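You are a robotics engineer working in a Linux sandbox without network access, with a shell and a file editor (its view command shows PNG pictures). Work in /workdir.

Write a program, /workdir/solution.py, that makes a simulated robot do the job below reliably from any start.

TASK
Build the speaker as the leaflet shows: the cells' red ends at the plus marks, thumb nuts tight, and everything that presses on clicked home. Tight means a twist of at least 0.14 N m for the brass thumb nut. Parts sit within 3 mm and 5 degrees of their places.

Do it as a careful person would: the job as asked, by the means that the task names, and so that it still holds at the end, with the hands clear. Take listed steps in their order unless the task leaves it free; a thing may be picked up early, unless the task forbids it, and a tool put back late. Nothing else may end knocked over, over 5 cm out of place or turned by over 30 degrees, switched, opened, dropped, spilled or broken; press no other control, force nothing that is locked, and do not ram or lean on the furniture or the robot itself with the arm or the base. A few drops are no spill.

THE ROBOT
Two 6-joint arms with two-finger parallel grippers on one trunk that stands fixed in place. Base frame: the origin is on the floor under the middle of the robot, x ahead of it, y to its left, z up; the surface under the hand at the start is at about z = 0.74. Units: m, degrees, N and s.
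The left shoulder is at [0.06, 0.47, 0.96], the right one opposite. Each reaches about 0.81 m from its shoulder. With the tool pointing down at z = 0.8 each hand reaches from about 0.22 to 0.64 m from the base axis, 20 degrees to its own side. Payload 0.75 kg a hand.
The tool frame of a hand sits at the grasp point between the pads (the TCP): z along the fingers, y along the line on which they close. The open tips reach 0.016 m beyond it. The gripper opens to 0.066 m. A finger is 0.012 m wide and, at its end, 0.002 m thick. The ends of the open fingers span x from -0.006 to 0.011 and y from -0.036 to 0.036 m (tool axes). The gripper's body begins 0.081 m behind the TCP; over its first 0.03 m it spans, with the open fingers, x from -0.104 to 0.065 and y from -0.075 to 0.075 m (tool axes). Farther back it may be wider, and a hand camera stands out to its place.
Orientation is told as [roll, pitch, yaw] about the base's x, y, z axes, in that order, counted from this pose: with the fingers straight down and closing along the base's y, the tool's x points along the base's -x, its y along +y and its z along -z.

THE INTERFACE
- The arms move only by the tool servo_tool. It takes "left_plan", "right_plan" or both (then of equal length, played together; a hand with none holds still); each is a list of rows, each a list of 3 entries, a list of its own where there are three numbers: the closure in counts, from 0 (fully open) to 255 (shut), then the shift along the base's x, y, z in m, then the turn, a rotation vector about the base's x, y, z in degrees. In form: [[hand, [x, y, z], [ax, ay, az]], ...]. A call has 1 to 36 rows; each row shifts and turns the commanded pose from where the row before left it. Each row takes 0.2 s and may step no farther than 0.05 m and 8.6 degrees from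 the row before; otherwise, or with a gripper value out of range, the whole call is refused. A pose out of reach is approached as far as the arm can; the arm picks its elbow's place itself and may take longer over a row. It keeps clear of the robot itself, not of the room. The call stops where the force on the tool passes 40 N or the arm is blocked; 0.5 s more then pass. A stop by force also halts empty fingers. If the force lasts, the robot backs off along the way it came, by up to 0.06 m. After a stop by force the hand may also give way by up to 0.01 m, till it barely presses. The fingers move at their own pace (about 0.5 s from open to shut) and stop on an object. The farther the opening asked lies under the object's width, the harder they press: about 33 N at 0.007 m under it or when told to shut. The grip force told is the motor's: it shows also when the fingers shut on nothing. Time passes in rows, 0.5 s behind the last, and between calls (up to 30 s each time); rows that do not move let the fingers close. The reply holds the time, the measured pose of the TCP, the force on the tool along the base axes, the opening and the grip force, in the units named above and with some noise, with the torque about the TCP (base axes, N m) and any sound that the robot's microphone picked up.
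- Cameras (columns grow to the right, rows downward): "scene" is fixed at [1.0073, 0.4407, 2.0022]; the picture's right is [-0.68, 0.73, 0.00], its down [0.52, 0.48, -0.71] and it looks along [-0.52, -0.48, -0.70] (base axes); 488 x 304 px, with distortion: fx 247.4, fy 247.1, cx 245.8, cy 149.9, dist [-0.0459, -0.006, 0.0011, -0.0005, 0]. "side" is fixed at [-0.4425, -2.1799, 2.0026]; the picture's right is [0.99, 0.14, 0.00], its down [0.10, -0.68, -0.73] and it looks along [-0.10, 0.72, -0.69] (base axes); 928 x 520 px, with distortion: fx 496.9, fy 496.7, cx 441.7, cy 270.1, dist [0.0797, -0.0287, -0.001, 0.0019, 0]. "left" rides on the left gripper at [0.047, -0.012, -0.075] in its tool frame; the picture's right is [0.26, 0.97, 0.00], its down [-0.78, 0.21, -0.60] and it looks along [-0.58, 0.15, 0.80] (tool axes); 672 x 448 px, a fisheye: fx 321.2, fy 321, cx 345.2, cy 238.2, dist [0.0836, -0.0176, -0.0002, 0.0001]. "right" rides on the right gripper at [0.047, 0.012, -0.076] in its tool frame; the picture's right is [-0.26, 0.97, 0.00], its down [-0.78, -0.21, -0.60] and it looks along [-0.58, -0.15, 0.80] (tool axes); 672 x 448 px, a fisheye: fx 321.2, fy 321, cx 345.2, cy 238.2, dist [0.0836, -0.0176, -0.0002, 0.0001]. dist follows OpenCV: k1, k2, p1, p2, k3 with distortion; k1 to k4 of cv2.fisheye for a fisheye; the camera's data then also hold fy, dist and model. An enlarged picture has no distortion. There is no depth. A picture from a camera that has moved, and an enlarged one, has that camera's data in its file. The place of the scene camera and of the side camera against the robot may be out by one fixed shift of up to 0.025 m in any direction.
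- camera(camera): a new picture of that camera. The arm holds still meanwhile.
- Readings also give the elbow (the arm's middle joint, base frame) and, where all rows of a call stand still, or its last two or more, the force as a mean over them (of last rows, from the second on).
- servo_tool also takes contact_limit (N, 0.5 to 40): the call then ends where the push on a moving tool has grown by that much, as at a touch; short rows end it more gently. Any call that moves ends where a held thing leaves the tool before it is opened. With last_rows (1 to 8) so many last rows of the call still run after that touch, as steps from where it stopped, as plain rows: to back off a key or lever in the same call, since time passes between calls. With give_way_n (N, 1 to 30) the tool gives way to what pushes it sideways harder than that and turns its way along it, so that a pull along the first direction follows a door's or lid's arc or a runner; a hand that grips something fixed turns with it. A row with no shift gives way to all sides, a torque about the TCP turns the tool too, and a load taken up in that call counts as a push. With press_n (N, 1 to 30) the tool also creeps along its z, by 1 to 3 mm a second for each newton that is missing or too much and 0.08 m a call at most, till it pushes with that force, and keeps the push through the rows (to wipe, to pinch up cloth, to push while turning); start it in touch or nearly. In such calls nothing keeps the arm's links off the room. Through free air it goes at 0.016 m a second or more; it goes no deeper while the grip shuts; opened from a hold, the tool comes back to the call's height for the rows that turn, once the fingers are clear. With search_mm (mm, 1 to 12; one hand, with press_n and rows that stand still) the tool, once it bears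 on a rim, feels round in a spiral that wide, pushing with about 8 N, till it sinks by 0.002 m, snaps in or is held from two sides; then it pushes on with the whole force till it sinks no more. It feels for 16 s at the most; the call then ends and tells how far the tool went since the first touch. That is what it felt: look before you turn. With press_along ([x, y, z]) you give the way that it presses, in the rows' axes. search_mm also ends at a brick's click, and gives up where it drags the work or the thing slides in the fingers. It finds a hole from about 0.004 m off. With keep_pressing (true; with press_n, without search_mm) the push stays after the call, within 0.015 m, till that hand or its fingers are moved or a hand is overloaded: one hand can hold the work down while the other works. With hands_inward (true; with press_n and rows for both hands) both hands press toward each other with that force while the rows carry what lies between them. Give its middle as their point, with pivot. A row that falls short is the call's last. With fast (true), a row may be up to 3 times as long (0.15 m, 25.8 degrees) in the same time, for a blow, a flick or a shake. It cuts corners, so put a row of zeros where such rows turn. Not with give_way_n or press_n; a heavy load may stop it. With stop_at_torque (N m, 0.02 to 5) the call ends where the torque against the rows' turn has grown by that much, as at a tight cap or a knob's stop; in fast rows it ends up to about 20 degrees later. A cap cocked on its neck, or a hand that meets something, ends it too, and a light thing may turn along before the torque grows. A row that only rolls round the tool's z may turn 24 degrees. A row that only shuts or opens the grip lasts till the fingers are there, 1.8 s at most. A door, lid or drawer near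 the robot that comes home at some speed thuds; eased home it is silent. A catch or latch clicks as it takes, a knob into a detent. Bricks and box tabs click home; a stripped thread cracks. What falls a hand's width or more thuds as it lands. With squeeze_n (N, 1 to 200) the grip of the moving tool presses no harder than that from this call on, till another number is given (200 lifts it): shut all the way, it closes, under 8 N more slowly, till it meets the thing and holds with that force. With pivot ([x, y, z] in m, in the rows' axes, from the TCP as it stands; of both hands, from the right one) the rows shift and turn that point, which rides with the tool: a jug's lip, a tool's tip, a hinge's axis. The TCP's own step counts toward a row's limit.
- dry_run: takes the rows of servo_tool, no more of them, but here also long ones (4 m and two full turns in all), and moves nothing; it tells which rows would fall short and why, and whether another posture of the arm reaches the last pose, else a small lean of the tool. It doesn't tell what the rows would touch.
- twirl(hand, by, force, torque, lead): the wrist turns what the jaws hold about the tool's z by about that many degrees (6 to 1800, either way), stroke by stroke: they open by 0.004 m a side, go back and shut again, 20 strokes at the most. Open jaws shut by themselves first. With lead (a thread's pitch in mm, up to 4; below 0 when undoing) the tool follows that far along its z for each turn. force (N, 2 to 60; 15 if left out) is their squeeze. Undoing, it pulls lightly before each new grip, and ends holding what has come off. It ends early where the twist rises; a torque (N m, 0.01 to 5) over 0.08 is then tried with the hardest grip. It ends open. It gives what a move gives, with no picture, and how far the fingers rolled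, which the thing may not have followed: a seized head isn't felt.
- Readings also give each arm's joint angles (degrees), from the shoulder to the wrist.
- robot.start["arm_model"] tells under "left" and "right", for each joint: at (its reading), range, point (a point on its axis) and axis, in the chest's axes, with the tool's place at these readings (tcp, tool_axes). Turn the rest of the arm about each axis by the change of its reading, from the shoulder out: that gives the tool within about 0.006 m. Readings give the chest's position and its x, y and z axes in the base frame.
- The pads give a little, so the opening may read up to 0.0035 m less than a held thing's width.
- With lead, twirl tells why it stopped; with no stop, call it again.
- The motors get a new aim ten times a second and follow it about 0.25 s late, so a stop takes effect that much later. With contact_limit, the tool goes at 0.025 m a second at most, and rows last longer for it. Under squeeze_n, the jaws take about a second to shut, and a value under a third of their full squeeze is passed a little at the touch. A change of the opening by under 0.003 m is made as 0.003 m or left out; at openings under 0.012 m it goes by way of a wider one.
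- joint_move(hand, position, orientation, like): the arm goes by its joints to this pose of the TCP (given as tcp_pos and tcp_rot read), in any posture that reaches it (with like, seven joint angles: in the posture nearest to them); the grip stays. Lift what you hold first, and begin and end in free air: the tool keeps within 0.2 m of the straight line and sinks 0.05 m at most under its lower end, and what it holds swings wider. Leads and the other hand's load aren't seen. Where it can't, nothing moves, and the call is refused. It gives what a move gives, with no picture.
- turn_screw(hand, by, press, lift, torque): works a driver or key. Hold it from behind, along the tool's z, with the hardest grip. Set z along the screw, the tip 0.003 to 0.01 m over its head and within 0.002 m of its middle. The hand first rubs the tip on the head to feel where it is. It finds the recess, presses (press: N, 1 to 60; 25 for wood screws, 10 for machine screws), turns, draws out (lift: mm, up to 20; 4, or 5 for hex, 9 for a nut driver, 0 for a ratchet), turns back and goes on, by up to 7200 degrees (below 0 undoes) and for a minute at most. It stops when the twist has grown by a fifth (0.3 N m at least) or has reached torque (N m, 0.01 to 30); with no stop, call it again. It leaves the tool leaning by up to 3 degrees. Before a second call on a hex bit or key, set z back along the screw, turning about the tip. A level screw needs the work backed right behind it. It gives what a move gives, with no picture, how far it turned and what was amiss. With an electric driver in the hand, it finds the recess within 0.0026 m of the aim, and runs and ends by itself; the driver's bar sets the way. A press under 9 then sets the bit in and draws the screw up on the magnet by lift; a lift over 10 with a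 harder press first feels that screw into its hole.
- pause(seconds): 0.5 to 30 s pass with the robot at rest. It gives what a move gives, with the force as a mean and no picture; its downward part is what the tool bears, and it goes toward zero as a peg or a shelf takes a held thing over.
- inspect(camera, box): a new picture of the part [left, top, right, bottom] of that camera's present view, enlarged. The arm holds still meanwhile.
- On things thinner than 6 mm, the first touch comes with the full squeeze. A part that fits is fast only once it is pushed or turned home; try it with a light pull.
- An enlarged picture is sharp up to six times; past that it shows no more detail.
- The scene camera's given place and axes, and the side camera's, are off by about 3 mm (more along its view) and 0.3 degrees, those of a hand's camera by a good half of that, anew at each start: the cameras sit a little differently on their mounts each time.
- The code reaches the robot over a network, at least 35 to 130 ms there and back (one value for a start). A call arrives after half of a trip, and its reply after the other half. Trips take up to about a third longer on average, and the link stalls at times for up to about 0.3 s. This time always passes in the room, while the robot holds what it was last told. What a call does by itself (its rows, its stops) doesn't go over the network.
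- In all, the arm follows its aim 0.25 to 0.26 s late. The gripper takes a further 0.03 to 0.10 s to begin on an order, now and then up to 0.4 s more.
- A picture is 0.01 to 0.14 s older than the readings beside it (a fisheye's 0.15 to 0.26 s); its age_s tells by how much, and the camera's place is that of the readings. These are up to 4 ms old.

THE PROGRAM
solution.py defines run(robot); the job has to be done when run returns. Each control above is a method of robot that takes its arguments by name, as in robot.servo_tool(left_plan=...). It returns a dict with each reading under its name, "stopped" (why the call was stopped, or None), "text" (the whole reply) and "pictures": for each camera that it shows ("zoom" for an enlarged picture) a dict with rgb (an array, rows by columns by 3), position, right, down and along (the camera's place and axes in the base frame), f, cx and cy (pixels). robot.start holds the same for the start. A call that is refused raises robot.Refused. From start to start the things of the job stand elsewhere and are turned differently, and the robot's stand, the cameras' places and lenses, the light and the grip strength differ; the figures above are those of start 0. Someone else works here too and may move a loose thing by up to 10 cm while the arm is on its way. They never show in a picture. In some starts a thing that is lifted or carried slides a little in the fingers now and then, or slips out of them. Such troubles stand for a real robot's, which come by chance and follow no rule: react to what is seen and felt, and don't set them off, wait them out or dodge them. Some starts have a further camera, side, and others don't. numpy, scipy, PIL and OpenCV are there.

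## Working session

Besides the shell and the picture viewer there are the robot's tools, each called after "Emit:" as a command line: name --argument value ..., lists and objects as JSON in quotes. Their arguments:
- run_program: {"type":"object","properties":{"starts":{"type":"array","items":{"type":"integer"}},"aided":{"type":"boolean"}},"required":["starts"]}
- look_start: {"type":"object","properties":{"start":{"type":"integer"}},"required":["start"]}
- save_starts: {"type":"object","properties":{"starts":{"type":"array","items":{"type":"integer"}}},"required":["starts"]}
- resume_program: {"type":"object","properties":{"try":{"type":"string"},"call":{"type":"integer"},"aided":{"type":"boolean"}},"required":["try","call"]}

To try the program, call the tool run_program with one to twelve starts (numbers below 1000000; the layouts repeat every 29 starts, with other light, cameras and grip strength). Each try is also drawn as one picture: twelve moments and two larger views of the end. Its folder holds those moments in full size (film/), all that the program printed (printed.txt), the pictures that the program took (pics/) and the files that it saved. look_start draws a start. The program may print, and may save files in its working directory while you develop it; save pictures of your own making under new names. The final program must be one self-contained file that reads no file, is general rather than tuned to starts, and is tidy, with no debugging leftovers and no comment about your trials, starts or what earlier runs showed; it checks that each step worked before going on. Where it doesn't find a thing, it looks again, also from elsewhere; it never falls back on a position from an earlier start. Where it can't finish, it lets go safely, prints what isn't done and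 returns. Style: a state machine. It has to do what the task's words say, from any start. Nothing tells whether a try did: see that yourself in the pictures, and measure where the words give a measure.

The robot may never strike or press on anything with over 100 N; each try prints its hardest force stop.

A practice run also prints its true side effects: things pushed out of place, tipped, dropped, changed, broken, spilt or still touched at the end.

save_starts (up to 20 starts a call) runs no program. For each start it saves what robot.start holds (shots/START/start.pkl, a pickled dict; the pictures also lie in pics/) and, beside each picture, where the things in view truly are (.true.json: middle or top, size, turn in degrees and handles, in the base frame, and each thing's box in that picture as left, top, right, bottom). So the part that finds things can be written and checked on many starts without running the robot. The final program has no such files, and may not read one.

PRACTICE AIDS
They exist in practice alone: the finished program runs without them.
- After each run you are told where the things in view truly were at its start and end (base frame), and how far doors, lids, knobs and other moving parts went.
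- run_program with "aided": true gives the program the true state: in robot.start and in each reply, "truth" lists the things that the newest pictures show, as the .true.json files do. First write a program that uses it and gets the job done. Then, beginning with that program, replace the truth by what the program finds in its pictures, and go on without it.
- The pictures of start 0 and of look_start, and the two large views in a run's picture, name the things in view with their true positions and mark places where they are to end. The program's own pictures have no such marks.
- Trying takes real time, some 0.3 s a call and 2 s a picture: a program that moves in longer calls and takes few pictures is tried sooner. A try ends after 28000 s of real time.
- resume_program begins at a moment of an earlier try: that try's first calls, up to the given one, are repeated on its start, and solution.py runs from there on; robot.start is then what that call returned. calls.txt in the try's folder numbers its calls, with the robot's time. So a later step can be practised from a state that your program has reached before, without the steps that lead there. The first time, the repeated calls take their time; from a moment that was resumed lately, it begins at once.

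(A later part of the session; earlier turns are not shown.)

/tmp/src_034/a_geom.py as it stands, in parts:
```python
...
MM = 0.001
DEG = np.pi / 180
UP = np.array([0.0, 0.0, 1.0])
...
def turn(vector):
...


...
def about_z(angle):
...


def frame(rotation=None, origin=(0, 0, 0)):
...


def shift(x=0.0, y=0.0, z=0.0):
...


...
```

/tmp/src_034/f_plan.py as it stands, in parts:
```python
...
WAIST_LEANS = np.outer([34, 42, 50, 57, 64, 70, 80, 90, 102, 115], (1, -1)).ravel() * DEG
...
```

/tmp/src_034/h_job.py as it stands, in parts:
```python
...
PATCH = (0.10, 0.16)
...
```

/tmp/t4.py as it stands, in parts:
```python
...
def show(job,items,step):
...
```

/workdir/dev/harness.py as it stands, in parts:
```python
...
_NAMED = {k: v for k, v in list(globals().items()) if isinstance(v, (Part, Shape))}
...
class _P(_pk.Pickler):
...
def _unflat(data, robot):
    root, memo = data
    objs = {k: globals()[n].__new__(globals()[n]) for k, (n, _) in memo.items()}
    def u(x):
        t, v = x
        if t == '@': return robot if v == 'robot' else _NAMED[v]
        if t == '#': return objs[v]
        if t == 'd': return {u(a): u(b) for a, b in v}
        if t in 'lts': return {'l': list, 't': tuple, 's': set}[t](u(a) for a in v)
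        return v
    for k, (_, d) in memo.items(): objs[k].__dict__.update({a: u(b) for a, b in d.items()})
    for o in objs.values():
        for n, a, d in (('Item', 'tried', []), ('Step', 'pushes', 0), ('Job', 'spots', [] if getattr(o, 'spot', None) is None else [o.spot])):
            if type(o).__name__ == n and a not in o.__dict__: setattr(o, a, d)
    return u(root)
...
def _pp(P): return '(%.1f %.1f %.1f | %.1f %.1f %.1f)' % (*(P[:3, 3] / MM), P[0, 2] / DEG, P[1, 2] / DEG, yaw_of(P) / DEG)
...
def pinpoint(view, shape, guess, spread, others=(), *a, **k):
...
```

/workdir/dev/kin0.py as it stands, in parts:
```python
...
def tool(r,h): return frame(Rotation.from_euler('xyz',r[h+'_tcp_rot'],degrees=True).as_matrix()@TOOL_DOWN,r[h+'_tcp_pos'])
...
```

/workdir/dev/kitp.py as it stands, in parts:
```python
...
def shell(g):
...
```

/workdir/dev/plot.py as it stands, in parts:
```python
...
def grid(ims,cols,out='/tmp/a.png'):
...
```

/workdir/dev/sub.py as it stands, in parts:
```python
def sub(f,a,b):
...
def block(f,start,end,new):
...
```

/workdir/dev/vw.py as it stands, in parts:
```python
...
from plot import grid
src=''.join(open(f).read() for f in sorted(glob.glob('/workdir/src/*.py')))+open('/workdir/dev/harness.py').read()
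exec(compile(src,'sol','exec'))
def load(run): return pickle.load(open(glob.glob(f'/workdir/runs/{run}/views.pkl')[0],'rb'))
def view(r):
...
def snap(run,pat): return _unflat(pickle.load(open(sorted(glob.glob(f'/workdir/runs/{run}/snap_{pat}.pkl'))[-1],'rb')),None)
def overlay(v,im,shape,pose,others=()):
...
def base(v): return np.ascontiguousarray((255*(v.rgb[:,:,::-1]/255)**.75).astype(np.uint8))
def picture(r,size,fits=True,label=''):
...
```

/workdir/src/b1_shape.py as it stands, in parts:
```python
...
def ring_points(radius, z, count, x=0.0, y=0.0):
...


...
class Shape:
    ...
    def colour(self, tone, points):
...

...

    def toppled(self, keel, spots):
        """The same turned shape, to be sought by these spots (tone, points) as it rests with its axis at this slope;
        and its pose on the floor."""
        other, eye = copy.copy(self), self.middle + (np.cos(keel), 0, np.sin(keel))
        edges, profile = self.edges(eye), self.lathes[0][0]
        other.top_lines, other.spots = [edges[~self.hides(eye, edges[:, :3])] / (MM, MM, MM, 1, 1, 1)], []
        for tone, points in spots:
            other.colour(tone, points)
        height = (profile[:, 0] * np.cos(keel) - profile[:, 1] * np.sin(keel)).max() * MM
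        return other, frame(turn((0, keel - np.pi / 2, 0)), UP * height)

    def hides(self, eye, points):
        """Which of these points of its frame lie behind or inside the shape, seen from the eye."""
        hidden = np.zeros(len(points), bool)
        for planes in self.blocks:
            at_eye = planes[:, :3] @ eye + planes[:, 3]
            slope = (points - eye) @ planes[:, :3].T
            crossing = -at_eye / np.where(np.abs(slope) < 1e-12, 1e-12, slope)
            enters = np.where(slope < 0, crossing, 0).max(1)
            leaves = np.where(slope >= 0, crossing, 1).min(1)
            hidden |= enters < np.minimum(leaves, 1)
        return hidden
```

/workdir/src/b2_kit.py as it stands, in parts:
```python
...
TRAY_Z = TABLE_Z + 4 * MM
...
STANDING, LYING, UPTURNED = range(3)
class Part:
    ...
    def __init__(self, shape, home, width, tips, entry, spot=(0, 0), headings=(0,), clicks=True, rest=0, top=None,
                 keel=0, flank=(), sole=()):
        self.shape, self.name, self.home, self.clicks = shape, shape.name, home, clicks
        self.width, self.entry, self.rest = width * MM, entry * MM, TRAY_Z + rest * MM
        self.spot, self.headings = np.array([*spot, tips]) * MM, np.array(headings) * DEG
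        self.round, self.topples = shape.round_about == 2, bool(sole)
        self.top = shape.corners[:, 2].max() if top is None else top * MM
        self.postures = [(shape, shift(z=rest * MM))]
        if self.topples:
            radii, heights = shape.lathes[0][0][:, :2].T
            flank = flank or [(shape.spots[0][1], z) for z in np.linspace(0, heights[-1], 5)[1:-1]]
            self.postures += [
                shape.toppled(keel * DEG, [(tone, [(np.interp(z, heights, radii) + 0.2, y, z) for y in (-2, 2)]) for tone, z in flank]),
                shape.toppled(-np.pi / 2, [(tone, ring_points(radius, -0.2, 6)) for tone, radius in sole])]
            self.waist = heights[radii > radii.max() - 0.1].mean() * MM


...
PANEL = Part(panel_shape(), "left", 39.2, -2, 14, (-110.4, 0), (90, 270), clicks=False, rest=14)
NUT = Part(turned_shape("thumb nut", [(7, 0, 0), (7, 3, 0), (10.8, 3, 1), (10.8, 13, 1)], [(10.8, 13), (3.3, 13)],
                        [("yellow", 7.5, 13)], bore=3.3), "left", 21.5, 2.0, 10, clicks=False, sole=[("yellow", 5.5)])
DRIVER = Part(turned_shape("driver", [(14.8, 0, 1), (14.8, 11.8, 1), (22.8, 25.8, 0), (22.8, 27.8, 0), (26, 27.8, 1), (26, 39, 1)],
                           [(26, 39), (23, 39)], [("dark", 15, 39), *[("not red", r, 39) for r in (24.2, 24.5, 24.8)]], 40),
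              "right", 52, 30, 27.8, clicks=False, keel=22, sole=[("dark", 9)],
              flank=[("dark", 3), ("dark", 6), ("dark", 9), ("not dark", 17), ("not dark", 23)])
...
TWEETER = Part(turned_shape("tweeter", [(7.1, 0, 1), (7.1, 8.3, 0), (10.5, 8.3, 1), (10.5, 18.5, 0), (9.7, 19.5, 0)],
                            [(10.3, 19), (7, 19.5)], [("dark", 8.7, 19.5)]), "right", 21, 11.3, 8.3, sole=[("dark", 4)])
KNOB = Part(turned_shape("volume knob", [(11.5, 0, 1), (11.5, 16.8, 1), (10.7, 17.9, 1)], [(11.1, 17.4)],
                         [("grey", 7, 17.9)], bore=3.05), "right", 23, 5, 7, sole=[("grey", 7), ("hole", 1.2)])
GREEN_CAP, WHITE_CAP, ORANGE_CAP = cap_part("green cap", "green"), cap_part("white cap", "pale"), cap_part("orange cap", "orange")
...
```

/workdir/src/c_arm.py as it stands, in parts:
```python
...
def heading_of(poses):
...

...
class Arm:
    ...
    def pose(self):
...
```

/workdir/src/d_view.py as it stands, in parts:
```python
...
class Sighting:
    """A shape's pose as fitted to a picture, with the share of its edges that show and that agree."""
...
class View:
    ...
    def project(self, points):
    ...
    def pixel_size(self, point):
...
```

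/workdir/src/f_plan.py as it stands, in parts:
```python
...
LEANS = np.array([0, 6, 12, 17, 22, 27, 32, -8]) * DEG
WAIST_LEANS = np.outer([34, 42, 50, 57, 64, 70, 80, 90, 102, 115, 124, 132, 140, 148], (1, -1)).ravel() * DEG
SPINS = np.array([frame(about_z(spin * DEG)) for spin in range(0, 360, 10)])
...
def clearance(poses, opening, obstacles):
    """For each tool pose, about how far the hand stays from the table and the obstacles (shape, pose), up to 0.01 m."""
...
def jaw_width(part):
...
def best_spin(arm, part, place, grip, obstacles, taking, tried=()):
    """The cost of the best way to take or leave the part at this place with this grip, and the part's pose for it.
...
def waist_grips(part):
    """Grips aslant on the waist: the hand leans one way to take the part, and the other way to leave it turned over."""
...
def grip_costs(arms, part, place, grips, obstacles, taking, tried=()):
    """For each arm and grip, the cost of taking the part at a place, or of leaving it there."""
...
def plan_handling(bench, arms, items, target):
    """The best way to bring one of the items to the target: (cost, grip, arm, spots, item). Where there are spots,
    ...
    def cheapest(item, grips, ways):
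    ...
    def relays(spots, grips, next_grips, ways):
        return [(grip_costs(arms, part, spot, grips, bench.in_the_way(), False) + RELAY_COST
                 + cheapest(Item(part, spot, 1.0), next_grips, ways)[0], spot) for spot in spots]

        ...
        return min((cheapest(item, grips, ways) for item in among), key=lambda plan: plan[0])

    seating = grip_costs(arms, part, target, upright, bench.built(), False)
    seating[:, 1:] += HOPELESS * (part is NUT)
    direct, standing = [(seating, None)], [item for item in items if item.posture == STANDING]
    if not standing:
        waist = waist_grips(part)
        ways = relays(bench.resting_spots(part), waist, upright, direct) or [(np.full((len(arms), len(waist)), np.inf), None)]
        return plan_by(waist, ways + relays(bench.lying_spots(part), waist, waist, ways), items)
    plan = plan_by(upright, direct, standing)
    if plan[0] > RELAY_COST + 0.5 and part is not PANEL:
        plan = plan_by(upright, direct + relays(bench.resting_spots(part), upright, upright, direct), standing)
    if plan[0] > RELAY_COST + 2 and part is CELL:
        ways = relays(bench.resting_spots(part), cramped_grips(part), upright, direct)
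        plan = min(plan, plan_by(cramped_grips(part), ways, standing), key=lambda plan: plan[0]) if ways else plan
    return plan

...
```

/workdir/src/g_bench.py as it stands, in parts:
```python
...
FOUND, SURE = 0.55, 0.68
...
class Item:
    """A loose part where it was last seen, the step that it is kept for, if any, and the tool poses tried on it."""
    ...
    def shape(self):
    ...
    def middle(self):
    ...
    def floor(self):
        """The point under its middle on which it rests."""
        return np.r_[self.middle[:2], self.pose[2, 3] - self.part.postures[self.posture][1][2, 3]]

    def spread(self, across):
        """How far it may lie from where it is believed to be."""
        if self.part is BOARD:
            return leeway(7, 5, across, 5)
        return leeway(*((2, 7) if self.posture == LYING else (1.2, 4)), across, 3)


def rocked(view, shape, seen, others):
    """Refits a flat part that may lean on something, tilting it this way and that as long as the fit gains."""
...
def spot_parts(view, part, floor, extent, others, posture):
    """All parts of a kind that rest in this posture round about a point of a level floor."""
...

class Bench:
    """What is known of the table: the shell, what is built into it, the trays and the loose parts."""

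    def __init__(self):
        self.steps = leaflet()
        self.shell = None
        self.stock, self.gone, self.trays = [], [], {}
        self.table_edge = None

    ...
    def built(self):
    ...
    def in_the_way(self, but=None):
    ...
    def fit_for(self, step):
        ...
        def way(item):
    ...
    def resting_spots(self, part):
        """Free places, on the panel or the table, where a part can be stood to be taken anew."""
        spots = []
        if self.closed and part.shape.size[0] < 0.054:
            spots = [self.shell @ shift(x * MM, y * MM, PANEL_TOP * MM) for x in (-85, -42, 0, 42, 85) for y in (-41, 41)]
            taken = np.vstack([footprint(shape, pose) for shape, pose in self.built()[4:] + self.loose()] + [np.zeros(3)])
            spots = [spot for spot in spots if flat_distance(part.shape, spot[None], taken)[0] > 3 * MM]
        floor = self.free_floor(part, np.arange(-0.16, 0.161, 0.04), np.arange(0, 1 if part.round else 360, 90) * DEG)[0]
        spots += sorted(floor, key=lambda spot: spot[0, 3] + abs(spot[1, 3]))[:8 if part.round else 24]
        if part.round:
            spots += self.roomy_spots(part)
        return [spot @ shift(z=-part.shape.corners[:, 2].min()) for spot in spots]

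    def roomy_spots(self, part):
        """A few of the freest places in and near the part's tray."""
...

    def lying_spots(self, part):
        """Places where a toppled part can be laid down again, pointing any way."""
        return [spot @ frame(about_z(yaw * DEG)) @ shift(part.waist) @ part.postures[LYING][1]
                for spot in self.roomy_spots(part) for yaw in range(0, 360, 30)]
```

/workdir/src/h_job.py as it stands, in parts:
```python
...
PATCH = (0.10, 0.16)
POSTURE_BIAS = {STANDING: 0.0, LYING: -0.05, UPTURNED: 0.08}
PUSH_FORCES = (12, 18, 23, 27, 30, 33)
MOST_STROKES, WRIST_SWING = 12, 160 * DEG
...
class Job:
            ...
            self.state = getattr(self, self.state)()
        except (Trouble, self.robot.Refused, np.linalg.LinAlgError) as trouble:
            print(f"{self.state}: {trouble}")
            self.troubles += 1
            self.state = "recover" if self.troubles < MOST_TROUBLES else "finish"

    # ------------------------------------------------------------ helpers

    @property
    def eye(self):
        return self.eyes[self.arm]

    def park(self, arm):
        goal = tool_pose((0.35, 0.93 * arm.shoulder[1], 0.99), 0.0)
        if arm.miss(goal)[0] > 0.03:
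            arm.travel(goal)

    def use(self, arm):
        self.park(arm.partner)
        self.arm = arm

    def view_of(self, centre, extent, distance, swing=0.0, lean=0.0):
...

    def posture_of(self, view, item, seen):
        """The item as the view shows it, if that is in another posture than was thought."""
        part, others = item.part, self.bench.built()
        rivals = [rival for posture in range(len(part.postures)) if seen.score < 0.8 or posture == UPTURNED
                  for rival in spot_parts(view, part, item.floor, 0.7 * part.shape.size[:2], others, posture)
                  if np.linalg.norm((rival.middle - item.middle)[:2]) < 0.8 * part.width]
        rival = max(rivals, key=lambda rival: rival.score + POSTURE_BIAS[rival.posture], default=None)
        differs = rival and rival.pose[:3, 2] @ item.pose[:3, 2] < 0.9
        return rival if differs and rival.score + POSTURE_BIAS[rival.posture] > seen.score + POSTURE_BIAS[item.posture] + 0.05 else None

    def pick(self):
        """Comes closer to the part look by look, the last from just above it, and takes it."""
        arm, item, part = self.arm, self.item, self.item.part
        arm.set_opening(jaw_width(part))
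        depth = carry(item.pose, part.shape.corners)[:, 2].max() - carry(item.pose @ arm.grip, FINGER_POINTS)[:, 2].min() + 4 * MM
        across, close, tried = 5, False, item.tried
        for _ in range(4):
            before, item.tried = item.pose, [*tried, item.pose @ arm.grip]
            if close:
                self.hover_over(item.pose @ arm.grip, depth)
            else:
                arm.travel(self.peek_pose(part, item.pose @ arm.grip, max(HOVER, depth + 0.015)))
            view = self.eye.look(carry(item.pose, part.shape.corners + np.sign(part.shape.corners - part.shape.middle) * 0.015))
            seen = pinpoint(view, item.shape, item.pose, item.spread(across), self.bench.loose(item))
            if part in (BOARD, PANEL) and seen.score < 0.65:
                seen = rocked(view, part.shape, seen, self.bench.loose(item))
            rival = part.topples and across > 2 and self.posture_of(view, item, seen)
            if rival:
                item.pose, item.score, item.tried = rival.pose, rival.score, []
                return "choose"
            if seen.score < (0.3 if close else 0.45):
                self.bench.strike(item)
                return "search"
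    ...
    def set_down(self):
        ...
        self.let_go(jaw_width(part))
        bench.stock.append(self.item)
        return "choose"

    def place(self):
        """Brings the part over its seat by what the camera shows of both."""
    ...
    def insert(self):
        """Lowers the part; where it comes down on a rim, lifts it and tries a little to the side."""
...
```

View /tmp/a.png

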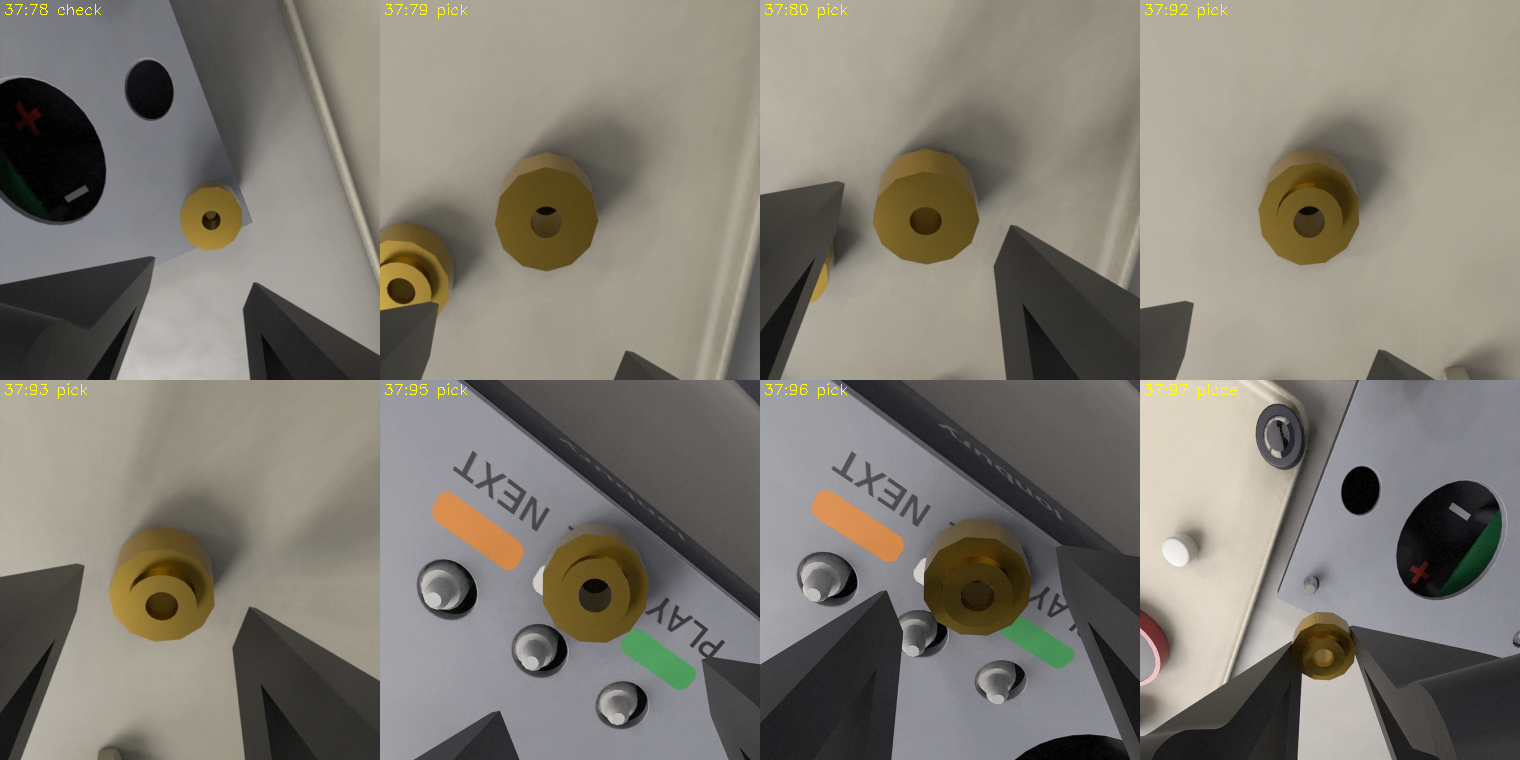

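```bash
cd /workdir; sed -i 's/\[(7, 0, 0), (7, 3, 0), (10.8, 3, 1)/[(7, 0, 1), (7, 3, 1), (10.8, 3, 1)/' src/b2_kit.py; cat > /tmp/t14.py <<'E'
import sys,glob,time; sys.path.insert(0,'/workdir/dev')
from vw import *
print=_print0
ims=[]
for run,n,d in (('034_start37',92,0),('034_start37',93,0),('034_start37',95,0),('034_start37',96,0),('034_start37',79,0),('034_start37',80,0),('034_start42',131,0),('034_start42',131,1)):
    r=load(run)[n]; f=r['fits'][0]; v=view(r); item=Item(NUT,f['pose'],1)
    up=spot_parts(v,NUT,item.floor,(.03,.03) if d else (.012,.012),[],UPTURNED); up.sort(key=lambda x:-x.score)
    st=spot_parts(v,NUT,up[0].floor if up else item.floor,(.004,.004),[],STANDING)
    print(run,n,'%.2f'%f['score'],[('%.2f'%x.score,_pp(x.pose)) for x in up[:2]],['%.2f'%x.score for x in st], _pp(f['pose']))
    im=base(v)
    if up: overlay(v,im,up[0].shape,up[0].pose)
    c=v.project((up[0] if up else item).middle).astype(int); h=int(.017/v.pixel_size(item.middle))
    ims.append(cv2.resize(im[max(0,c[1]-h):c[1]+h,max(0,c[0]-h):c[0]+h],(380,380),interpolation=cv2.INTER_CUBIC))
grid(ims,4)
E
timeout 200 python3 /tmp/t14.py
```

```text
034_start37 92 0.88 [('0.83', '(449.0 357.9 755.2 | -0.2 -0.0 19.1)')] ['0.88'] (448.9 357.9 739.3 | 0.4 -0.2 -20.0)
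034_start37 93 0.84 [('0.87', '(448.7 357.6 755.1 | -0.2 0.1 -75.4)')] ['0.87'] (448.6 357.6 739.2 | 0.4 -0.3 -20.0)
034_start37 95 0.80 [('0.86', '(376.7 -2.8 800.8 | 0.2 -0.4 -133.2)')] ['0.81'] (376.7 -2.9 784.8 | 0.2 0.3 49.8)
034_start37 96 0.89 [('0.95', '(376.7 -3.0 801.1 | 0.1 -0.3 -127.6)')] ['0.88'] (376.7 -3.1 785.1 | 0.1 0.4 49.8)
034_start37 79 1.00 [] ['1.00'] (429.4 389.4 742.1 | 0.5 0.1 -10.0)
034_start37 80 1.00 [] ['1.00'] (429.4 389.6 741.6 | 0.6 -0.0 -10.0)
034_start42 131 1.00 [] ['1.00'] (413.7 203.5 744.9 | 0.2 0.1 -40.0)
034_start42 131 1.00 [('0.88', '(407.4 181.7 757.9 | -0.0 -0.2 178.2)')] ['0.89'] (413.7 203.5 744.9 | 0.2 0.1 -40.0)
```

View /tmp/a.png

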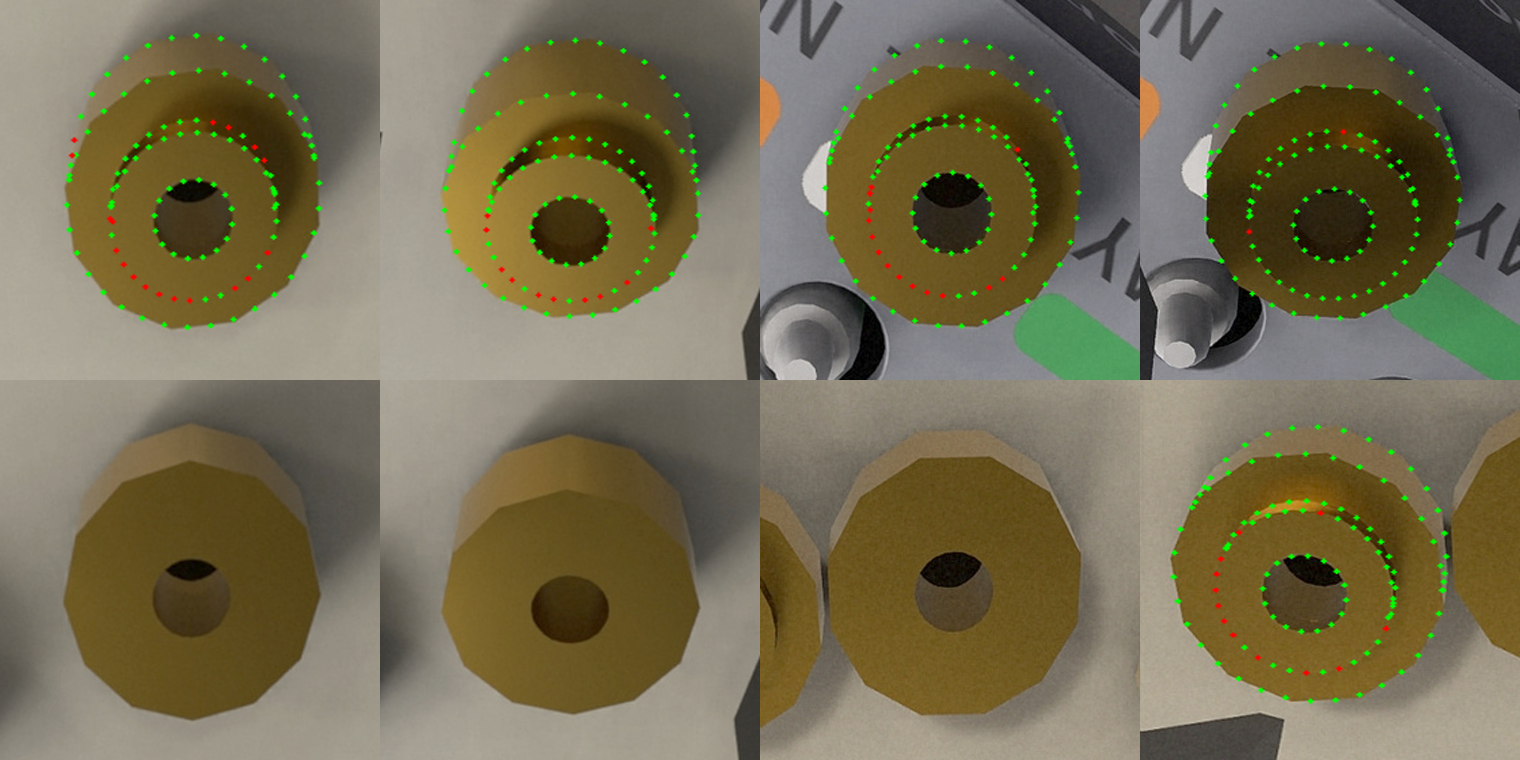

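```bash
cd /workdir; cat > /tmp/e2.py <<'E'
import sys; sys.path.insert(0,'/workdir/dev')
from sub import *
sub('h_job.py','\nPOSTURE_BIAS = {STANDING: 0.0, LYING: -0.05, UPTURNED: 0.08}','')
block('h_job.py','    def posture_of(self','    def pick(self','')
sub('h_job.py','''            rival = part.topples and across > 2 and self.posture_of(view, item, seen)
''','''            rival = part.topples and other_posture(view, Item(part, seen.pose, seen.score), self.bench.built(), across > 2)
''')
sub('g_bench.py','''    def spread(self, across):''','''    @property
    def merit(self):
        """Its score, weighed against those of other postures: an underside has more edges that can fail to show."""
        return self.score + (0.0, -0.05, np.clip(2 * (self.score - 0.7), -0.05, 0.14))[self.posture]

    def spread(self, across):''')
sub('g_bench.py','''class Bench:''','''def other_posture(view, item, others, doubtful):
    """The item in another posture, if the view shows it clearly better so. An upturned part is easily taken for a
    standing one; other postures are only tried where the sighting is doubtful and poor."""
    part = item.part
    postures = (STANDING, LYING, UPTURNED) if doubtful and item.score < 0.8 else (UPTURNED,)
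    rivals = [rival for posture in postures for rival in spot_parts(view, part, item.floor, 0.8 * part.shape.size[:2], others, posture)
              if np.linalg.norm((rival.middle - item.middle)[:2]) < 0.9 * part.width and (doubtful or rival.score > 0.78)]
    best = max(rivals, key=lambda rival: rival.merit, default=item)
    return best if best.merit > item.merit + 0.05 and best.pose[:3, 2] @ item.pose[:3, 2] < 0.9 else None


class Bench:''')
E
python3 /tmp/e2.py; cat > /tmp/t13.py <<'E'
import sys,glob,time; sys.path.insert(0,'/workdir/dev')
from vw import *
print=_print0
PARTS={id(s):p for p in (NUT,DRIVER,TWEETER,KNOB,GREEN_CAP,WHITE_CAP,ORANGE_CAP) for s,_ in p.postures}
n=0
for run in sys.argv[1:]:
    V=load(run); prev=None
    for r in V:
        first=r['state']=='pick' and prev!='pick'; prev=r['state']
        if r['state']!='pick' or not r['fits']: continue
        f=r['fits'][0]; sh=_NAMED[f['shape']]
        if id(sh) not in PARTS: continue
        part=PARTS[id(sh)]; v=view(r); item=Item(part,f['pose'],f['score']); n+=1
        seen=pinpoint(v,item.shape,f['guess'],item.spread(5 if first else 2)); item=Item(part,seen.pose,seen.score)
        x=other_posture(v,item,[],first)
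        tr=[t.get('tilt') for t in r['truth'] if np.linalg.norm(np.array(t['centre'])-item.middle)<.025]
        if x: print(run,r['n'],first,part.name,item.posture,'%.2f -> %d %.2f'%(seen.score,x.posture,x.score),'truth tilt',tr)
print(n)
E
timeout 560 python3 /tmp/t13.py 034_start{6,16,34,37,42,44} 032_start{29,32,40} 031_start{1,3,6,7} > /tmp/o1 & timeout 560 python3 /tmp/t13.py 034_start{46,52,59,68} 032_start{47,49,50,52} 031_start{9,12,14,22} > /tmp/o2; wait; cat /tmp/o1 /tmp/o2
```

```text
034_start16 140 True tweeter 0 0.56 -> 1 0.69 truth tilt [91]
034_start34 157 True green cap 0 0.74 -> 2 0.99 truth tilt [180]
034_start34 158 False green cap 1 0.74 -> 2 0.99 truth tilt [180]
034_start34 159 False green cap 1 0.60 -> 2 0.99 truth tilt [180]
034_start34 160 False green cap 1 0.54 -> 2 0.99 truth tilt [180]
034_start34 161 False green cap 1 0.57 -> 2 0.97 truth tilt [180]
034_start34 163 True green cap 1 0.57 -> 2 0.96 truth tilt [180]
034_start34 164 False green cap 1 0.76 -> 2 0.97 truth tilt [180]
034_start34 165 False green cap 1 0.76 -> 2 0.99 truth tilt [180]
034_start34 166 False green cap 1 0.80 -> 2 1.00 truth tilt [180]
034_start37 92 True thumb nut 0 0.87 -> 2 0.83 truth tilt [180]
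034_start37 93 False thumb nut 0 0.85 -> 2 0.87 truth tilt [180]
034_start37 95 True thumb nut 0 0.80 -> 2 0.85 truth tilt [180]
034_start37 96 False thumb nut 0 0.89 -> 2 0.95 truth tilt [180]
034_start37 149 True tweeter 0 0.48 -> 1 0.64 truth tilt [91]
032_start32 151 True tweeter 0 0.51 -> 1 0.82 truth tilt [91]
031_start6 69 True driver 0 0.38 -> 1 0.72 truth tilt [68]
357
321
```

```bash
cd /workdir; cat > /tmp/t15.py <<'E'
import sys,glob,time,re; sys.path.insert(0,'/workdir/dev')
from vw import *
print=_print0
def snaps(run,step,state='choose'):
    out=[]
    for l in open(f'/workdir/runs/{run}/log.txt'):
        w=l.split()
        if l.startswith('STATE pick') and w[5]==str(step): out.append('%04d_pick'%int(w[3]))
    return out
def show(job,n=4):
    b=job.bench; st=job.step
    for k in range(n):
        t0=time.time(); cost,grip,arm,spots,item=plan_handling(b,[job.left,job.right],b.fit_for(st),b.shell@st.seat)
        pose=best_spin(arm,st.part,item.pose,grip,b.in_the_way(item),True,item.tried)[1]; tool=pose@grip
        print('   cost %.1f'%cost,arm.side,'item',_pp(item.pose)[:20],'grip',_pp(grip),'heading %.0f'%(heading_of(tool)/DEG),'room %.1f'%(clearance(tool[None],jaw_width(st.part),b.in_the_way(item))[0]/MM),len(spots),_pp(spots[0]) if spots else '','%.1fs'%(time.time()-t0))
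        item.tried.append(tool)
for run,step,k in (('034_start77',1,1),('034_start44',1,2),('034_start46',7,0),('034_start42',5,1),('034_start37',13,3)):
    print(run,step); show(snap(run,snaps(run,step)[k]))
for run,step in (('034_start37',7),('034_start46',4),('034_start34',15),('034_start34',14),('034_start34',12),('034_start34',8)):
    job=snap(run,snaps(run,step)[0]); it=job.item; job.bench.stock=[i for i in job.bench.stock if i is it or i.part is not it.part]
    it.pose=shift(*it.floor)@it.part.postures[UPTURNED][1]; print('upturned',run,it.part.name)
    for k in range(3):
        cost,grip,arm,spots,item=plan_handling(job.bench,[job.left,job.right],[it],job.bench.shell@job.step.seat)
        pose=best_spin(arm,it.part,it.pose,grip,job.bench.in_the_way(it),True)[1]; t=pose@grip
        s=''
        if spots:
            it.pose=best_spin(arm,it.part,spots[0],grip,job.bench.in_the_way(it),False)[1]; u=it.pose@grip; s='-> posture %d lean %.0f %s'%(it.posture,np.arccos(-u[2,2])/DEG,_pp(u))
        print('   cost %.1f'%cost,arm.side,'lean %.0f'%(np.arccos(-t[2,2])/DEG),_pp(t),s)
        if not spots: break
E
timeout 560 python3 /tmp/t15.py
```

```text
034_start77 1
   cost 2.4 left item (354.5 126.4 751.8 | grip (1.3 -0.0 14.0 | -21.5 0.0 180.0) heading -83 room 0.4 0  1.3s
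   cost 2.0 left item (354.5 126.4 751.8 | grip (18.0 0.0 11.9 | 0.0 0.0 0.0) heading -83 room 5.9 14 (384.6 40.0 749.0 | 0.0 0.0 90.0) 3.2s
   cost 5.0 left item (354.5 126.4 751.8 | grip (18.0 -2.7 11.6 | 0.0 12.9 0.0) heading -83 room 7.0 11 (384.6 40.0 749.0 | 0.0 0.0 90.0) 3.1s
   cost 5.7 left item (354.5 126.4 751.8 | grip (1.3 -0.0 14.0 | -21.5 0.0 180.0) heading -83 room 0.4 0  3.2s
034_start44 1
   cost 3.6 right item (257.4 5.4 757.4 | 0 grip (3.0 0.0 11.9 | 0.0 0.0 0.0) heading 90 room -0.8 0  3.2s
   cost 5.9 left item (257.4 5.4 757.4 | 0 grip (-24.0 0.0 11.9 | 0.0 0.0 0.0) heading -90 room -1.1 11 (394.4 40.0 749.0 | 0.0 0.0 90.0) 3.2s
   cost 6.1 right item (257.4 5.4 757.4 | 0 grip (24.0 0.0 11.9 | 0.0 0.0 0.0) heading 90 room -1.1 13 (394.4 -40.0 749.0 | 0.0 0.0 90.0) 3.2s
   cost 6.9 right item (257.4 5.4 757.4 | 0 grip (3.0 0.0 11.9 | 0.0 0.0 0.0) heading 90 room -0.8 0  3.2s
034_start46 7
   cost 3.2 left item (320.2 169.8 740.6 | grip (-0.3 0.0 20.2 | 16.8 0.0 0.0) heading 10 room 2.0 11 (448.3 -40.0 740.0 | 0.0 0.0 0.0) 6.1s
   cost 6.1 left item (320.2 169.8 740.6 | grip (3.0 0.0 18.4 | 0.0 0.0 0.0) heading 10 room 1.4 5 (296.0 -0.0 785.1 | 0.0 0.7 -91.2) 6.1s
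   cost 9.0 left item (320.2 169.8 740.6 | grip (-1.3 0.0 20.5 | 21.5 0.0 0.0) heading 10 room 2.1 11 (448.3 -40.0 740.0 | 0.0 0.0 0.0) 6.1s
   cost 11.6 left item (320.2 169.8 740.6 | grip (4.5 0.0 18.5 | -8.0 0.0 0.0) heading -0 room 0.7 7 (296.0 -0.0 785.1 | 0.0 0.7 -91.2) 6.2s
034_start42 5
   cost 0.4 left item (412.6 201.7 743.2 | grip (3.0 0.0 18.4 | 0.0 0.0 0.0) heading -40 room 8.1 0  0.3s
   cost 0.4 left item (404.0 143.7 743.3 | grip (3.0 0.0 18.4 | 0.0 0.0 0.0) heading -40 room 8.2 0  0.3s
   cost 0.6 left item (404.0 143.7 743.3 | grip (3.0 0.0 18.4 | 0.0 0.0 0.0) heading -130 room 8.2 0  0.3s
   cost 0.6 left item (412.6 201.7 743.2 | grip (3.0 0.0 18.4 | 0.0 0.0 0.0) heading 50 room 8.2 0  0.3s
034_start37 13
   cost 9.8 right item (422.1 -128.4 798.4  grip (-12.1 0.0 11.0 | 51.9 0.0 0.0) heading 38 room -0.9 30 (503.8 -350.2 754.5 | 49.6 -28.6 150.0) 8.5s
   cost 12.8 right item (422.1 -128.4 798.4  grip (-12.1 0.0 11.0 | 51.9 0.0 0.0) heading 38 room -0.9 30 (503.8 -350.2 754.5 | 49.6 -28.6 150.0) 8.5s
   cost 15.8 right item (422.1 -128.4 798.4  grip (-12.1 0.0 11.0 | 51.9 0.0 0.0) heading 38 room -0.9 30 (503.8 -350.2 754.5 | 49.6 -28.6 150.0) 8.6s
   cost 18.8 right item (422.1 -128.4 798.4  grip (-12.1 0.0 11.0 | 51.9 0.0 0.0) heading 38 room -0.9 30 (503.8 -350.2 754.5 | 49.6 -28.6 150.0) 8.5s
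upturned 034_start37 thumb nut
   cost 100.8 left lean 40 (457.5 353.2 753.5 | -34.6 12.6 -20.0) 
upturned 034_start46 thumb nut
   cost 96.3 left lean 40 (385.9 270.2 754.4 | -31.9 18.4 -30.0) 
upturned 034_start34 green cap
   cost 99.9 right lean 40 (390.3 -488.0 757.7 | -36.8 0.0 0.0) 
upturned 034_start34 volume knob
   cost 139.7 right lean 40 (441.2 -430.3 759.6 | -36.3 -6.4 10.0) 
upturned 034_start34 tweeter
   cost 98.6 right lean 40 (379.3 -337.0 754.0 | -34.6 -12.6 20.0) 
upturned 034_start34 driver
   cost 228.7 right lean 40 (585.6 -491.1 757.4 | -6.4 36.3 -80.0) 
```

```bash
cd /workdir; cat > /tmp/t16.py <<'E'
import sys,glob,time,re; sys.path.insert(0,'/workdir/dev')
from vw import *
print=_print0
V=load('034_start62'); job=snap('034_start62','*_search'); b=job.bench
ims=[]
for r in V[55:100]:
    if r['state']=='pick':
        v=view(r); f=r['fits'][0]; s=rocked(v,PANEL.shape,Sighting(f['pose'],f['score'],1,1),[]); print(r['n'],'pick',f['score'],s.score,_pp(s.pose)); continue
    if r['state']!='search' or r['n']>72: continue
    v=view(r); ray=r['camera'][:3,2]; c=r['camera'][:3,3]+ray*(TRAY_Z-r['camera'][2,3])/ray[2]
    if np.linalg.norm(c[:2]-(.468,-.037))>.22: continue
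    for rise in (0,.030):
        t0=time.time(); x=spot_parts(v,PANEL,(*c[:2],TRAY_Z+rise),np.add(PATCH,.1),b.built(),0)
        print(r['n'],np.round(c,2),rise,[('%.2f'%i.score,_pp(i.pose)) for i in x],'%.1fs'%(time.time()-t0))
    ims.append(picture(r,380,False))
grid(ims[:8],4)
E
timeout 560 python3 /tmp/t16.py
```

```text
55 [ 0.65 -0.03  0.74] 0 [('0.85', '(469.6 -42.9 755.8 | 14.6 -0.5 -113.4)')] 2.0s
55 [ 0.65 -0.03  0.74] 0.03 [('0.92', '(466.8 -42.2 766.6 | 15.4 -1.2 -113.8)')] 1.6s
63 pick 0.2727814 0.99509805 (464.3 -43.5 774.0 | 18.9 0.3 -114.1)
```

```bash
cd /workdir; cat > /tmp/t17.py <<'E'
import sys,glob,time,re; sys.path.insert(0,'/workdir/dev')
from vw import *
print=_print0
np.set_printoptions(precision=1,linewidth=220)
job=snap('034_start34','0914_pick'); b=job.bench; part=job.item.part; arms=[job.right]; w=waist_grips(part)
print(WAIST_LEANS/DEG)
L=b.lying_spots(part); print(len(L),_pp(L[0]))
print('leave',np.min([grip_costs(arms,part,s,w,b.in_the_way(),False) for s in L[:12]],axis=0))
print('take',np.min([grip_costs(arms,part,s,w,b.in_the_way(),True) for s in L[:12]],axis=0))
it=job.item; it.pose=shift(*it.floor)@part.postures[2][1]
print('take up',grip_costs(arms,part,it.pose,w,b.in_the_way(it),True))
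print('stand',np.min([grip_costs(arms,part,s,w,b.in_the_way(),False) for s in b.resting_spots(part)],axis=0))
E
timeout 560 python3 /tmp/t17.py
```

```text
[  34.  -34.   42.  -42.   50.  -50.   57.  -57.   64.  -64.   70.  -70.   80.  -80.   90.  -90.  102. -102.  115. -115.  124. -124.  132. -132.  140. -140.  148. -148.]
48 (450.4 -451.0 751.5 | -57.3 0.0 0.0)
leave [[316.7 125.9 136.5  43.4  25.6   0.6   0.    0.2   0.    0.2   0.    0.2   0.    0.1   0.    0.    0.1   0.    0.2   0.    0.2   0.    5.7  46.5  60.6 175.3 152.  371.6]]
take [[321.4 130.6 140.   46.8  28.    3.    1.6   1.8   1.    1.2   0.6   0.8   0.2   0.3   0.    0.    0.4   0.2   1.1   0.9   1.9   1.7   8.4  49.2  64.3 179.1 157.1 376.7]]
take up [[   inf    inf    inf    inf    inf    inf    inf    inf    inf    inf    inf    inf    inf    inf    inf    inf 1108.7  534.   613.   276.2  333.2  138.3  147.8   51.7   32.1    3.5    1.5    1.7]]
stand [[  0.1   0.    3.    1.6   3.3   1.7   3.3  19.3   3.  100.1  20.9 203.3  98.2 426.9   inf   inf   inf   inf   inf   inf   inf   inf   inf   inf   inf   inf   inf   inf]]
```

```bash
cd /workdir; cat > /tmp/e3.py <<'E'
import sys; sys.path.insert(0,'/workdir/dev')
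from sub import *
block('b1_shape.py','    def toppled(self','    def hides(self','''    def toppled(self, slope, spots):
        """The same turned shape, to be sought by these spots (tone, points) as it rests with its axis at this slope."""
        other, eye = copy.copy(self), self.middle + (np.cos(slope), 0, np.sin(slope))
        edges = self.edges(eye)
        other.top_lines, other.spots = [edges[~self.hides(eye, edges[:, :3])] / (MM, MM, MM, 1, 1, 1)], []
        for tone, points in spots:
            other.colour(tone, points)
        return other

    def resting(self, slope):
        """The pose of a turned shape that touches the floor with its axis at this slope."""
        radii, heights = self.lathes[0][0][:, :2].T * MM
        return frame(turn((0, slope - np.pi / 2, 0)), UP * np.max(radii * np.cos(slope) - heights * np.sin(slope)))

''')
block('b2_kit.py','            self.postures += [','            self.waist =','''            side = [(tone, [(np.interp(z, heights, radii) + 0.2, y, z) for y in (-2, 2)]) for tone, z in flank]
            underside = [(tone, ring_points(radius, -0.2, 6)) for tone, radius in sole]
            self.postures += [(shape.toppled(slope, spots), shape.resting(slope)) for slope, spots in ((keel * DEG, side), (-np.pi / 2, underside))]
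''')
sub('g_bench.py','''        return np.r_[self.middle[:2], self.pose[2, 3] - self.part.postures[self.posture][1][2, 3]]
''','''        rest = self.shape.resting(np.arcsin(self.pose[2, 2])) if self.posture == LYING else self.part.postures[self.posture][1]
        return np.r_[self.middle[:2], self.pose[2, 3] - rest[2, 3]]
''')
sub('g_bench.py','''    def spread(self, across):''','''    def settled(self):
        """Itself, sunk onto its side if it was left nearly so."""
        if self.posture == LYING:
            place = frame(about_z(np.arctan2(-self.pose[1, 2], -self.pose[0, 2])), (*self.pose[:2, 3], self.floor[2]))
            self.pose = place @ self.part.postures[LYING][1]
        return self

    def spread(self, across):''')
block('g_bench.py','    def lying_spots(self',None,'''    def lying_spots(self, item):
        """Places where a toppled part can be laid down, pointing any way. The hand cannot lean far enough to lay
        an upturned one quite flat."""
        part = item.part
        rest = part.shape.resting(-15 * DEG) if item.posture == UPTURNED else part.postures[LYING][1]
        return [spot @ frame(about_z(yaw * DEG)) @ shift(part.waist) @ rest for spot in self.roomy_spots(part) for yaw in range(0, 360, 30)]
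''')
sub('f_plan.py','bench.lying_spots(part)','bench.lying_spots(min(items, key=lambda item: item.posture))')
sub('f_plan.py','cheapest(Item(part, spot, 1.0), next_grips','cheapest(Item(part, spot, 1.0).settled(), next_grips')
sub('f_plan.py','102, 115, 124, 132, 140, 148]','102, 115, 128, 136, 140, 144]')
sub('h_job.py','''        bench.stock.append(self.item)
        return "choose"

    def place''','''        bench.stock.append(self.item.settled())
        return "choose"

    def place''')
E
python3 /tmp/e3.py; python3 - <<'E'
s=open('/tmp/t15.py').read()
i=s.index("for run,step,k in"); j=s.index("for run,step in (('034_start37',7)")
s=s[:i]+s[j:]
s=s.replace("u=it.pose@grip;","u=it.pose@grip; it.settled();")
open('/tmp/t15b.py','w').write(s)
E
timeout 560 python3 /tmp/t15b.py
```

```text
upturned 034_start37 thumb nut
   cost 13.4 left lean 36 (446.5 361.0 757.7 | 11.5 -31.6 -70.0) -> posture 1 lean 39 (470.3 281.3 763.2 | 18.0 31.2 -120.0)
   cost 4.6 left lean 26 (479.4 297.0 764.3 | -12.6 -21.8 60.0) -> posture 0 lean 64 (366.4 -90.8 802.7 | 51.4 -0.4 -0.7)
   cost 0.7 right lean 0 (377.8 -88.6 805.1 | -0.2 -0.3 69.3) 
upturned 034_start46 thumb nut
   cost 13.0 left lean 36 (377.3 279.8 758.6 | -0.0 -33.7 -90.0) -> posture 1 lean 39 (443.2 246.6 763.2 | 18.0 31.2 -120.0)
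   cost 4.4 left lean 26 (452.3 262.3 764.3 | -12.6 -21.8 60.0) -> posture 0 lean 64 (298.6 46.6 804.7 | -33.0 -39.4 -129.8)
   cost 0.7 left lean 0 (294.0 36.7 807.1 | 0.2 0.1 115.4) 
upturned 034_start34 green cap
   cost 10.3 right lean 36 (389.8 -488.0 758.4 | -33.7 0.0 0.0) -> posture 1 lean 39 (499.3 -348.2 764.1 | 31.2 -18.0 -30.0)
   cost 5.7 right lean 26 (510.9 -354.9 761.0 | -21.8 12.6 -30.0) -> posture 0 lean 64 (366.9 -171.5 802.7 | -26.7 44.0 121.2)
   cost 0.0 right lean 0 (364.3 -161.4 808.8 | 0.1 0.0 6.8) 
upturned 034_start34 volume knob
   cost 75.8 right lean 36 (440.7 -430.4 760.3 | -33.2 -5.8 10.0) 
upturned 034_start34 tweeter
   cost 12.5 right lean 36 (369.1 -345.0 758.2 | 5.8 33.2 80.0) -> posture 1 lean 39 (464.0 -490.6 762.9 | -0.0 -36.1 90.0)
   cost 3.2 right lean 26 (464.0 -508.9 764.0 | -0.0 25.1 -90.0) -> posture 0 lean 64 (371.2 -127.8 809.5 | -40.1 32.4 141.0)
   cost 0.1 right lean 0 (365.7 -119.6 815.9 | -0.0 0.1 -178.2) 
upturned 034_start34 driver
   cost 6.4 right lean 36 (580.3 -484.2 761.6 | 25.8 21.6 40.0) -> posture 1 lean 39 (564.0 -412.0 778.0 | 0.0 36.1 -90.0)
   cost 2.6 right lean 18 (564.0 -396.8 780.7 | 0.0 -17.7 90.0) -> posture 0 lean 50 (579.4 -506.5 787.4 | 28.2 33.6 50.0)
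   cost 0.3 right lean 0 (587.0 -501.0 790.4 | 0.0 0.0 -90.0) 
```

```bash
cd /workdir; cat > /tmp/t18.py <<'E'
import sys,glob,time,re; sys.path.insert(0,'/workdir/dev')
from vw import *
print=_print0
n=same=0
for run in sys.argv[1:]:
    L=open(f'/workdir/runs/{run}/log.txt').read().split('\n')
    for i,l in enumerate(L):
        if l.startswith(' plan '):
            w=L[i+1].split(); 
            if w[0]!='STATE': continue
            job=snap(run,'%04d_pick'%int(w[3])); b=job.bench; st=job.step
            items=b.fit_for(st); items=[x for x in items if x.score>SURE] or items
            cost,grip,arm,spots,item=plan_handling(b,[job.left,job.right],items,b.shell@st.seat); n+=1
            new=' plan %s lean %.0f spot %s'%(arm.side,np.arccos(min(1,-grip[2,2]))/DEG,_pp(spots[0]) if spots else None)
            if new!=l or cost>5: print(run,w[5],w[6],'cost %.1f'%cost,l[5:50],'->',new[5:50])
print(n)
E
timeout 560 python3 /tmp/t18.py 032_start{29,32,40} 034_start{6,16} > /tmp/o1 & timeout 560 python3 /tmp/t18.py 032_start{47,49,50} 034_start{52,68} > /tmp/o2; wait; cat /tmp/o1 /tmp/o2; sed -i "s/'0914_pick'/'0854_pick'/; s/^print('stand'.*/print('stand',np.min([grip_costs(arms,part,s,w,b.in_the_way(),False) for s in b.resting_spots(part)],axis=0))/; s/L=b.lying_spots(part)/job.item.pose=shift(*job.item.floor)@part.postures[2][1]; L=b.lying_spots(job.item)/; s/L\[:12\]/L/g" /tmp/t17.py; timeout 100 python3 /tmp/t17.py
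```

```text
[  34.  -34.   42.  -42.   50.  -50.   57.  -57.   64.  -64.   70.  -70.   80.  -80.   90.  -90.  102. -102.  115. -115.  128. -128.  136. -136.  140. -140.  144. -144.]
48 (512.4 -426.0 759.5 | -55.3 0.0 0.0)
leave [[707.8 302.1 445.4 174.7 232.2  77.1  96.6  20.2  14.3   0.1   0.    0.1   0.    0.1   0.    0.    0.    0.    0.    0.    0.1   0.    0.1   0.    0.1   0.    0.1   1.4]]
take [[715.4 309.7 451.3 180.7 236.8  81.6 100.   23.6  16.8   2.7   1.8   2.    0.9   1.1   0.3   0.4   0.    0.    0.2   0.2   0.9   0.8   1.6   1.5   2.    1.8   2.4   3.6]]
take up [[   inf    inf    inf    inf    inf    inf    inf    inf    inf    inf    inf    inf    inf    inf    inf    inf 1069.9  507.2  584.2  256.9  214.5   79.2   70.1   16.1   24.9    2.7    2.1    2.1]]
stand [[   0.     0.     3.4   42.4   55.9  167.9  131.9  333.4  233.7  544.1  338.5  753.3  539.8 1139.7    inf    inf    inf    inf    inf    inf    inf    inf    inf    inf    inf    inf    inf    inf]]Traceback (most recent call last):
  File "/tmp/t18.py", line 12, in <module>
    items=b.fit_for(st); items=[x for x in items if x.score>SURE] or items
  File "sol", line 1381, in fit_for
AttributeError: 'Item' object has no attribute 'step'
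Traceback (most recent call last):
  File "/tmp/t18.py", line 12, in <module>
    items=b.fit_for(st); items=[x for x in items if x.score>SURE] or items
  File "sol", line 1381, in fit_for
AttributeError: 'Item' object has no attribute 'step'
```

```bash
cd /workdir; python3 - <<'E'
import sys; sys.path.insert(0,'/workdir/dev')
from sub import *
sub('g_bench.py','part.shape.size[0] < 0.054','part.shape.size[0] < 0.025')
sub('g_bench.py','self.built()[4:]','self.built()[5:]')
sub('/workdir/dev/harness.py',"(('Item', 'tried', []),","(('Item', 'step', None), ('Item', 'tried', []),")
sub('/workdir/dev/harness.py',"[] if getattr(o, 'spot', None) is None else [o.spot]","[o.spot] if type(o).__name__ == 'Job' and getattr(o, 'spot', None) is not None else []")
E
timeout 560 python3 /tmp/t18.py 032_start{29,32,40} 034_start{6,16} > /tmp/o1 & timeout 560 python3 /tmp/t18.py 032_start{47,49,50} 034_start{52,68} > /tmp/o2; wait; cat /tmp/o1 /tmp/o2
```

```text
032_start29 7 thumb cost 8.6  right lean 64 spot (314.7 -98.5 789.8 | 0.3  ->  right lean 64 spot (407.7 -26.8 790.2 | 0.3 
032_start29 7 thumb cost 8.4  right lean 64 spot (316.4 -98.3 789.9 | 0.0  ->  right lean 64 spot (403.6 -68.6 789.9 | 0.0 
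032_start29 7 thumb cost 8.6  right lean 64 spot (316.6 -98.3 789.9 | 0.0  ->  right lean 64 spot (403.8 -68.6 789.9 | 0.0 
032_start29 7 thumb cost 9.0  right lean 64 spot (316.5 -98.5 789.9 | 0.0  ->  right lean 64 spot (403.7 -68.8 789.9 | 0.0 
032_start29 7 thumb cost 8.0  right lean 64 spot (316.8 -98.4 789.9 | 0.0  ->  right lean 64 spot (404.0 -68.8 789.9 | 0.0 
032_start29 7 thumb cost 8.9  right lean 64 spot (316.4 -98.5 789.9 | 0.0  ->  right lean 64 spot (403.7 -68.8 789.9 | 0.0 
032_start32 13 tweeter cost 5.2  right lean 90 spot (434.6 -383.0 754.5 | -0. ->  right lean 102 spot (434.6 -383.0 754.5 | -0
034_start16 1 cell cost 3.4  left lean 17 spot None ->  left lean 13 spot (403.5 40.0 749.0 | 0.0 0.
034_start16 13 tweeter cost 9.0  right lean 70 spot (249.4 -76.4 791.0 | 0.1  ->  right lean 70 spot (331.4 -77.8 790.9 | 0.1 
034_start16 13 tweeter cost 7.1  right lean 70 spot (331.0 -36.1 789.9 | 0.0  ->  right lean 70 spot (331.0 -36.1 789.9 | 0.0 
118
032_start50 1 cell cost 2.3  left lean 22 spot None ->  left lean 13 spot (453.4 40.0 749.0 | 0.0 0.
113
```

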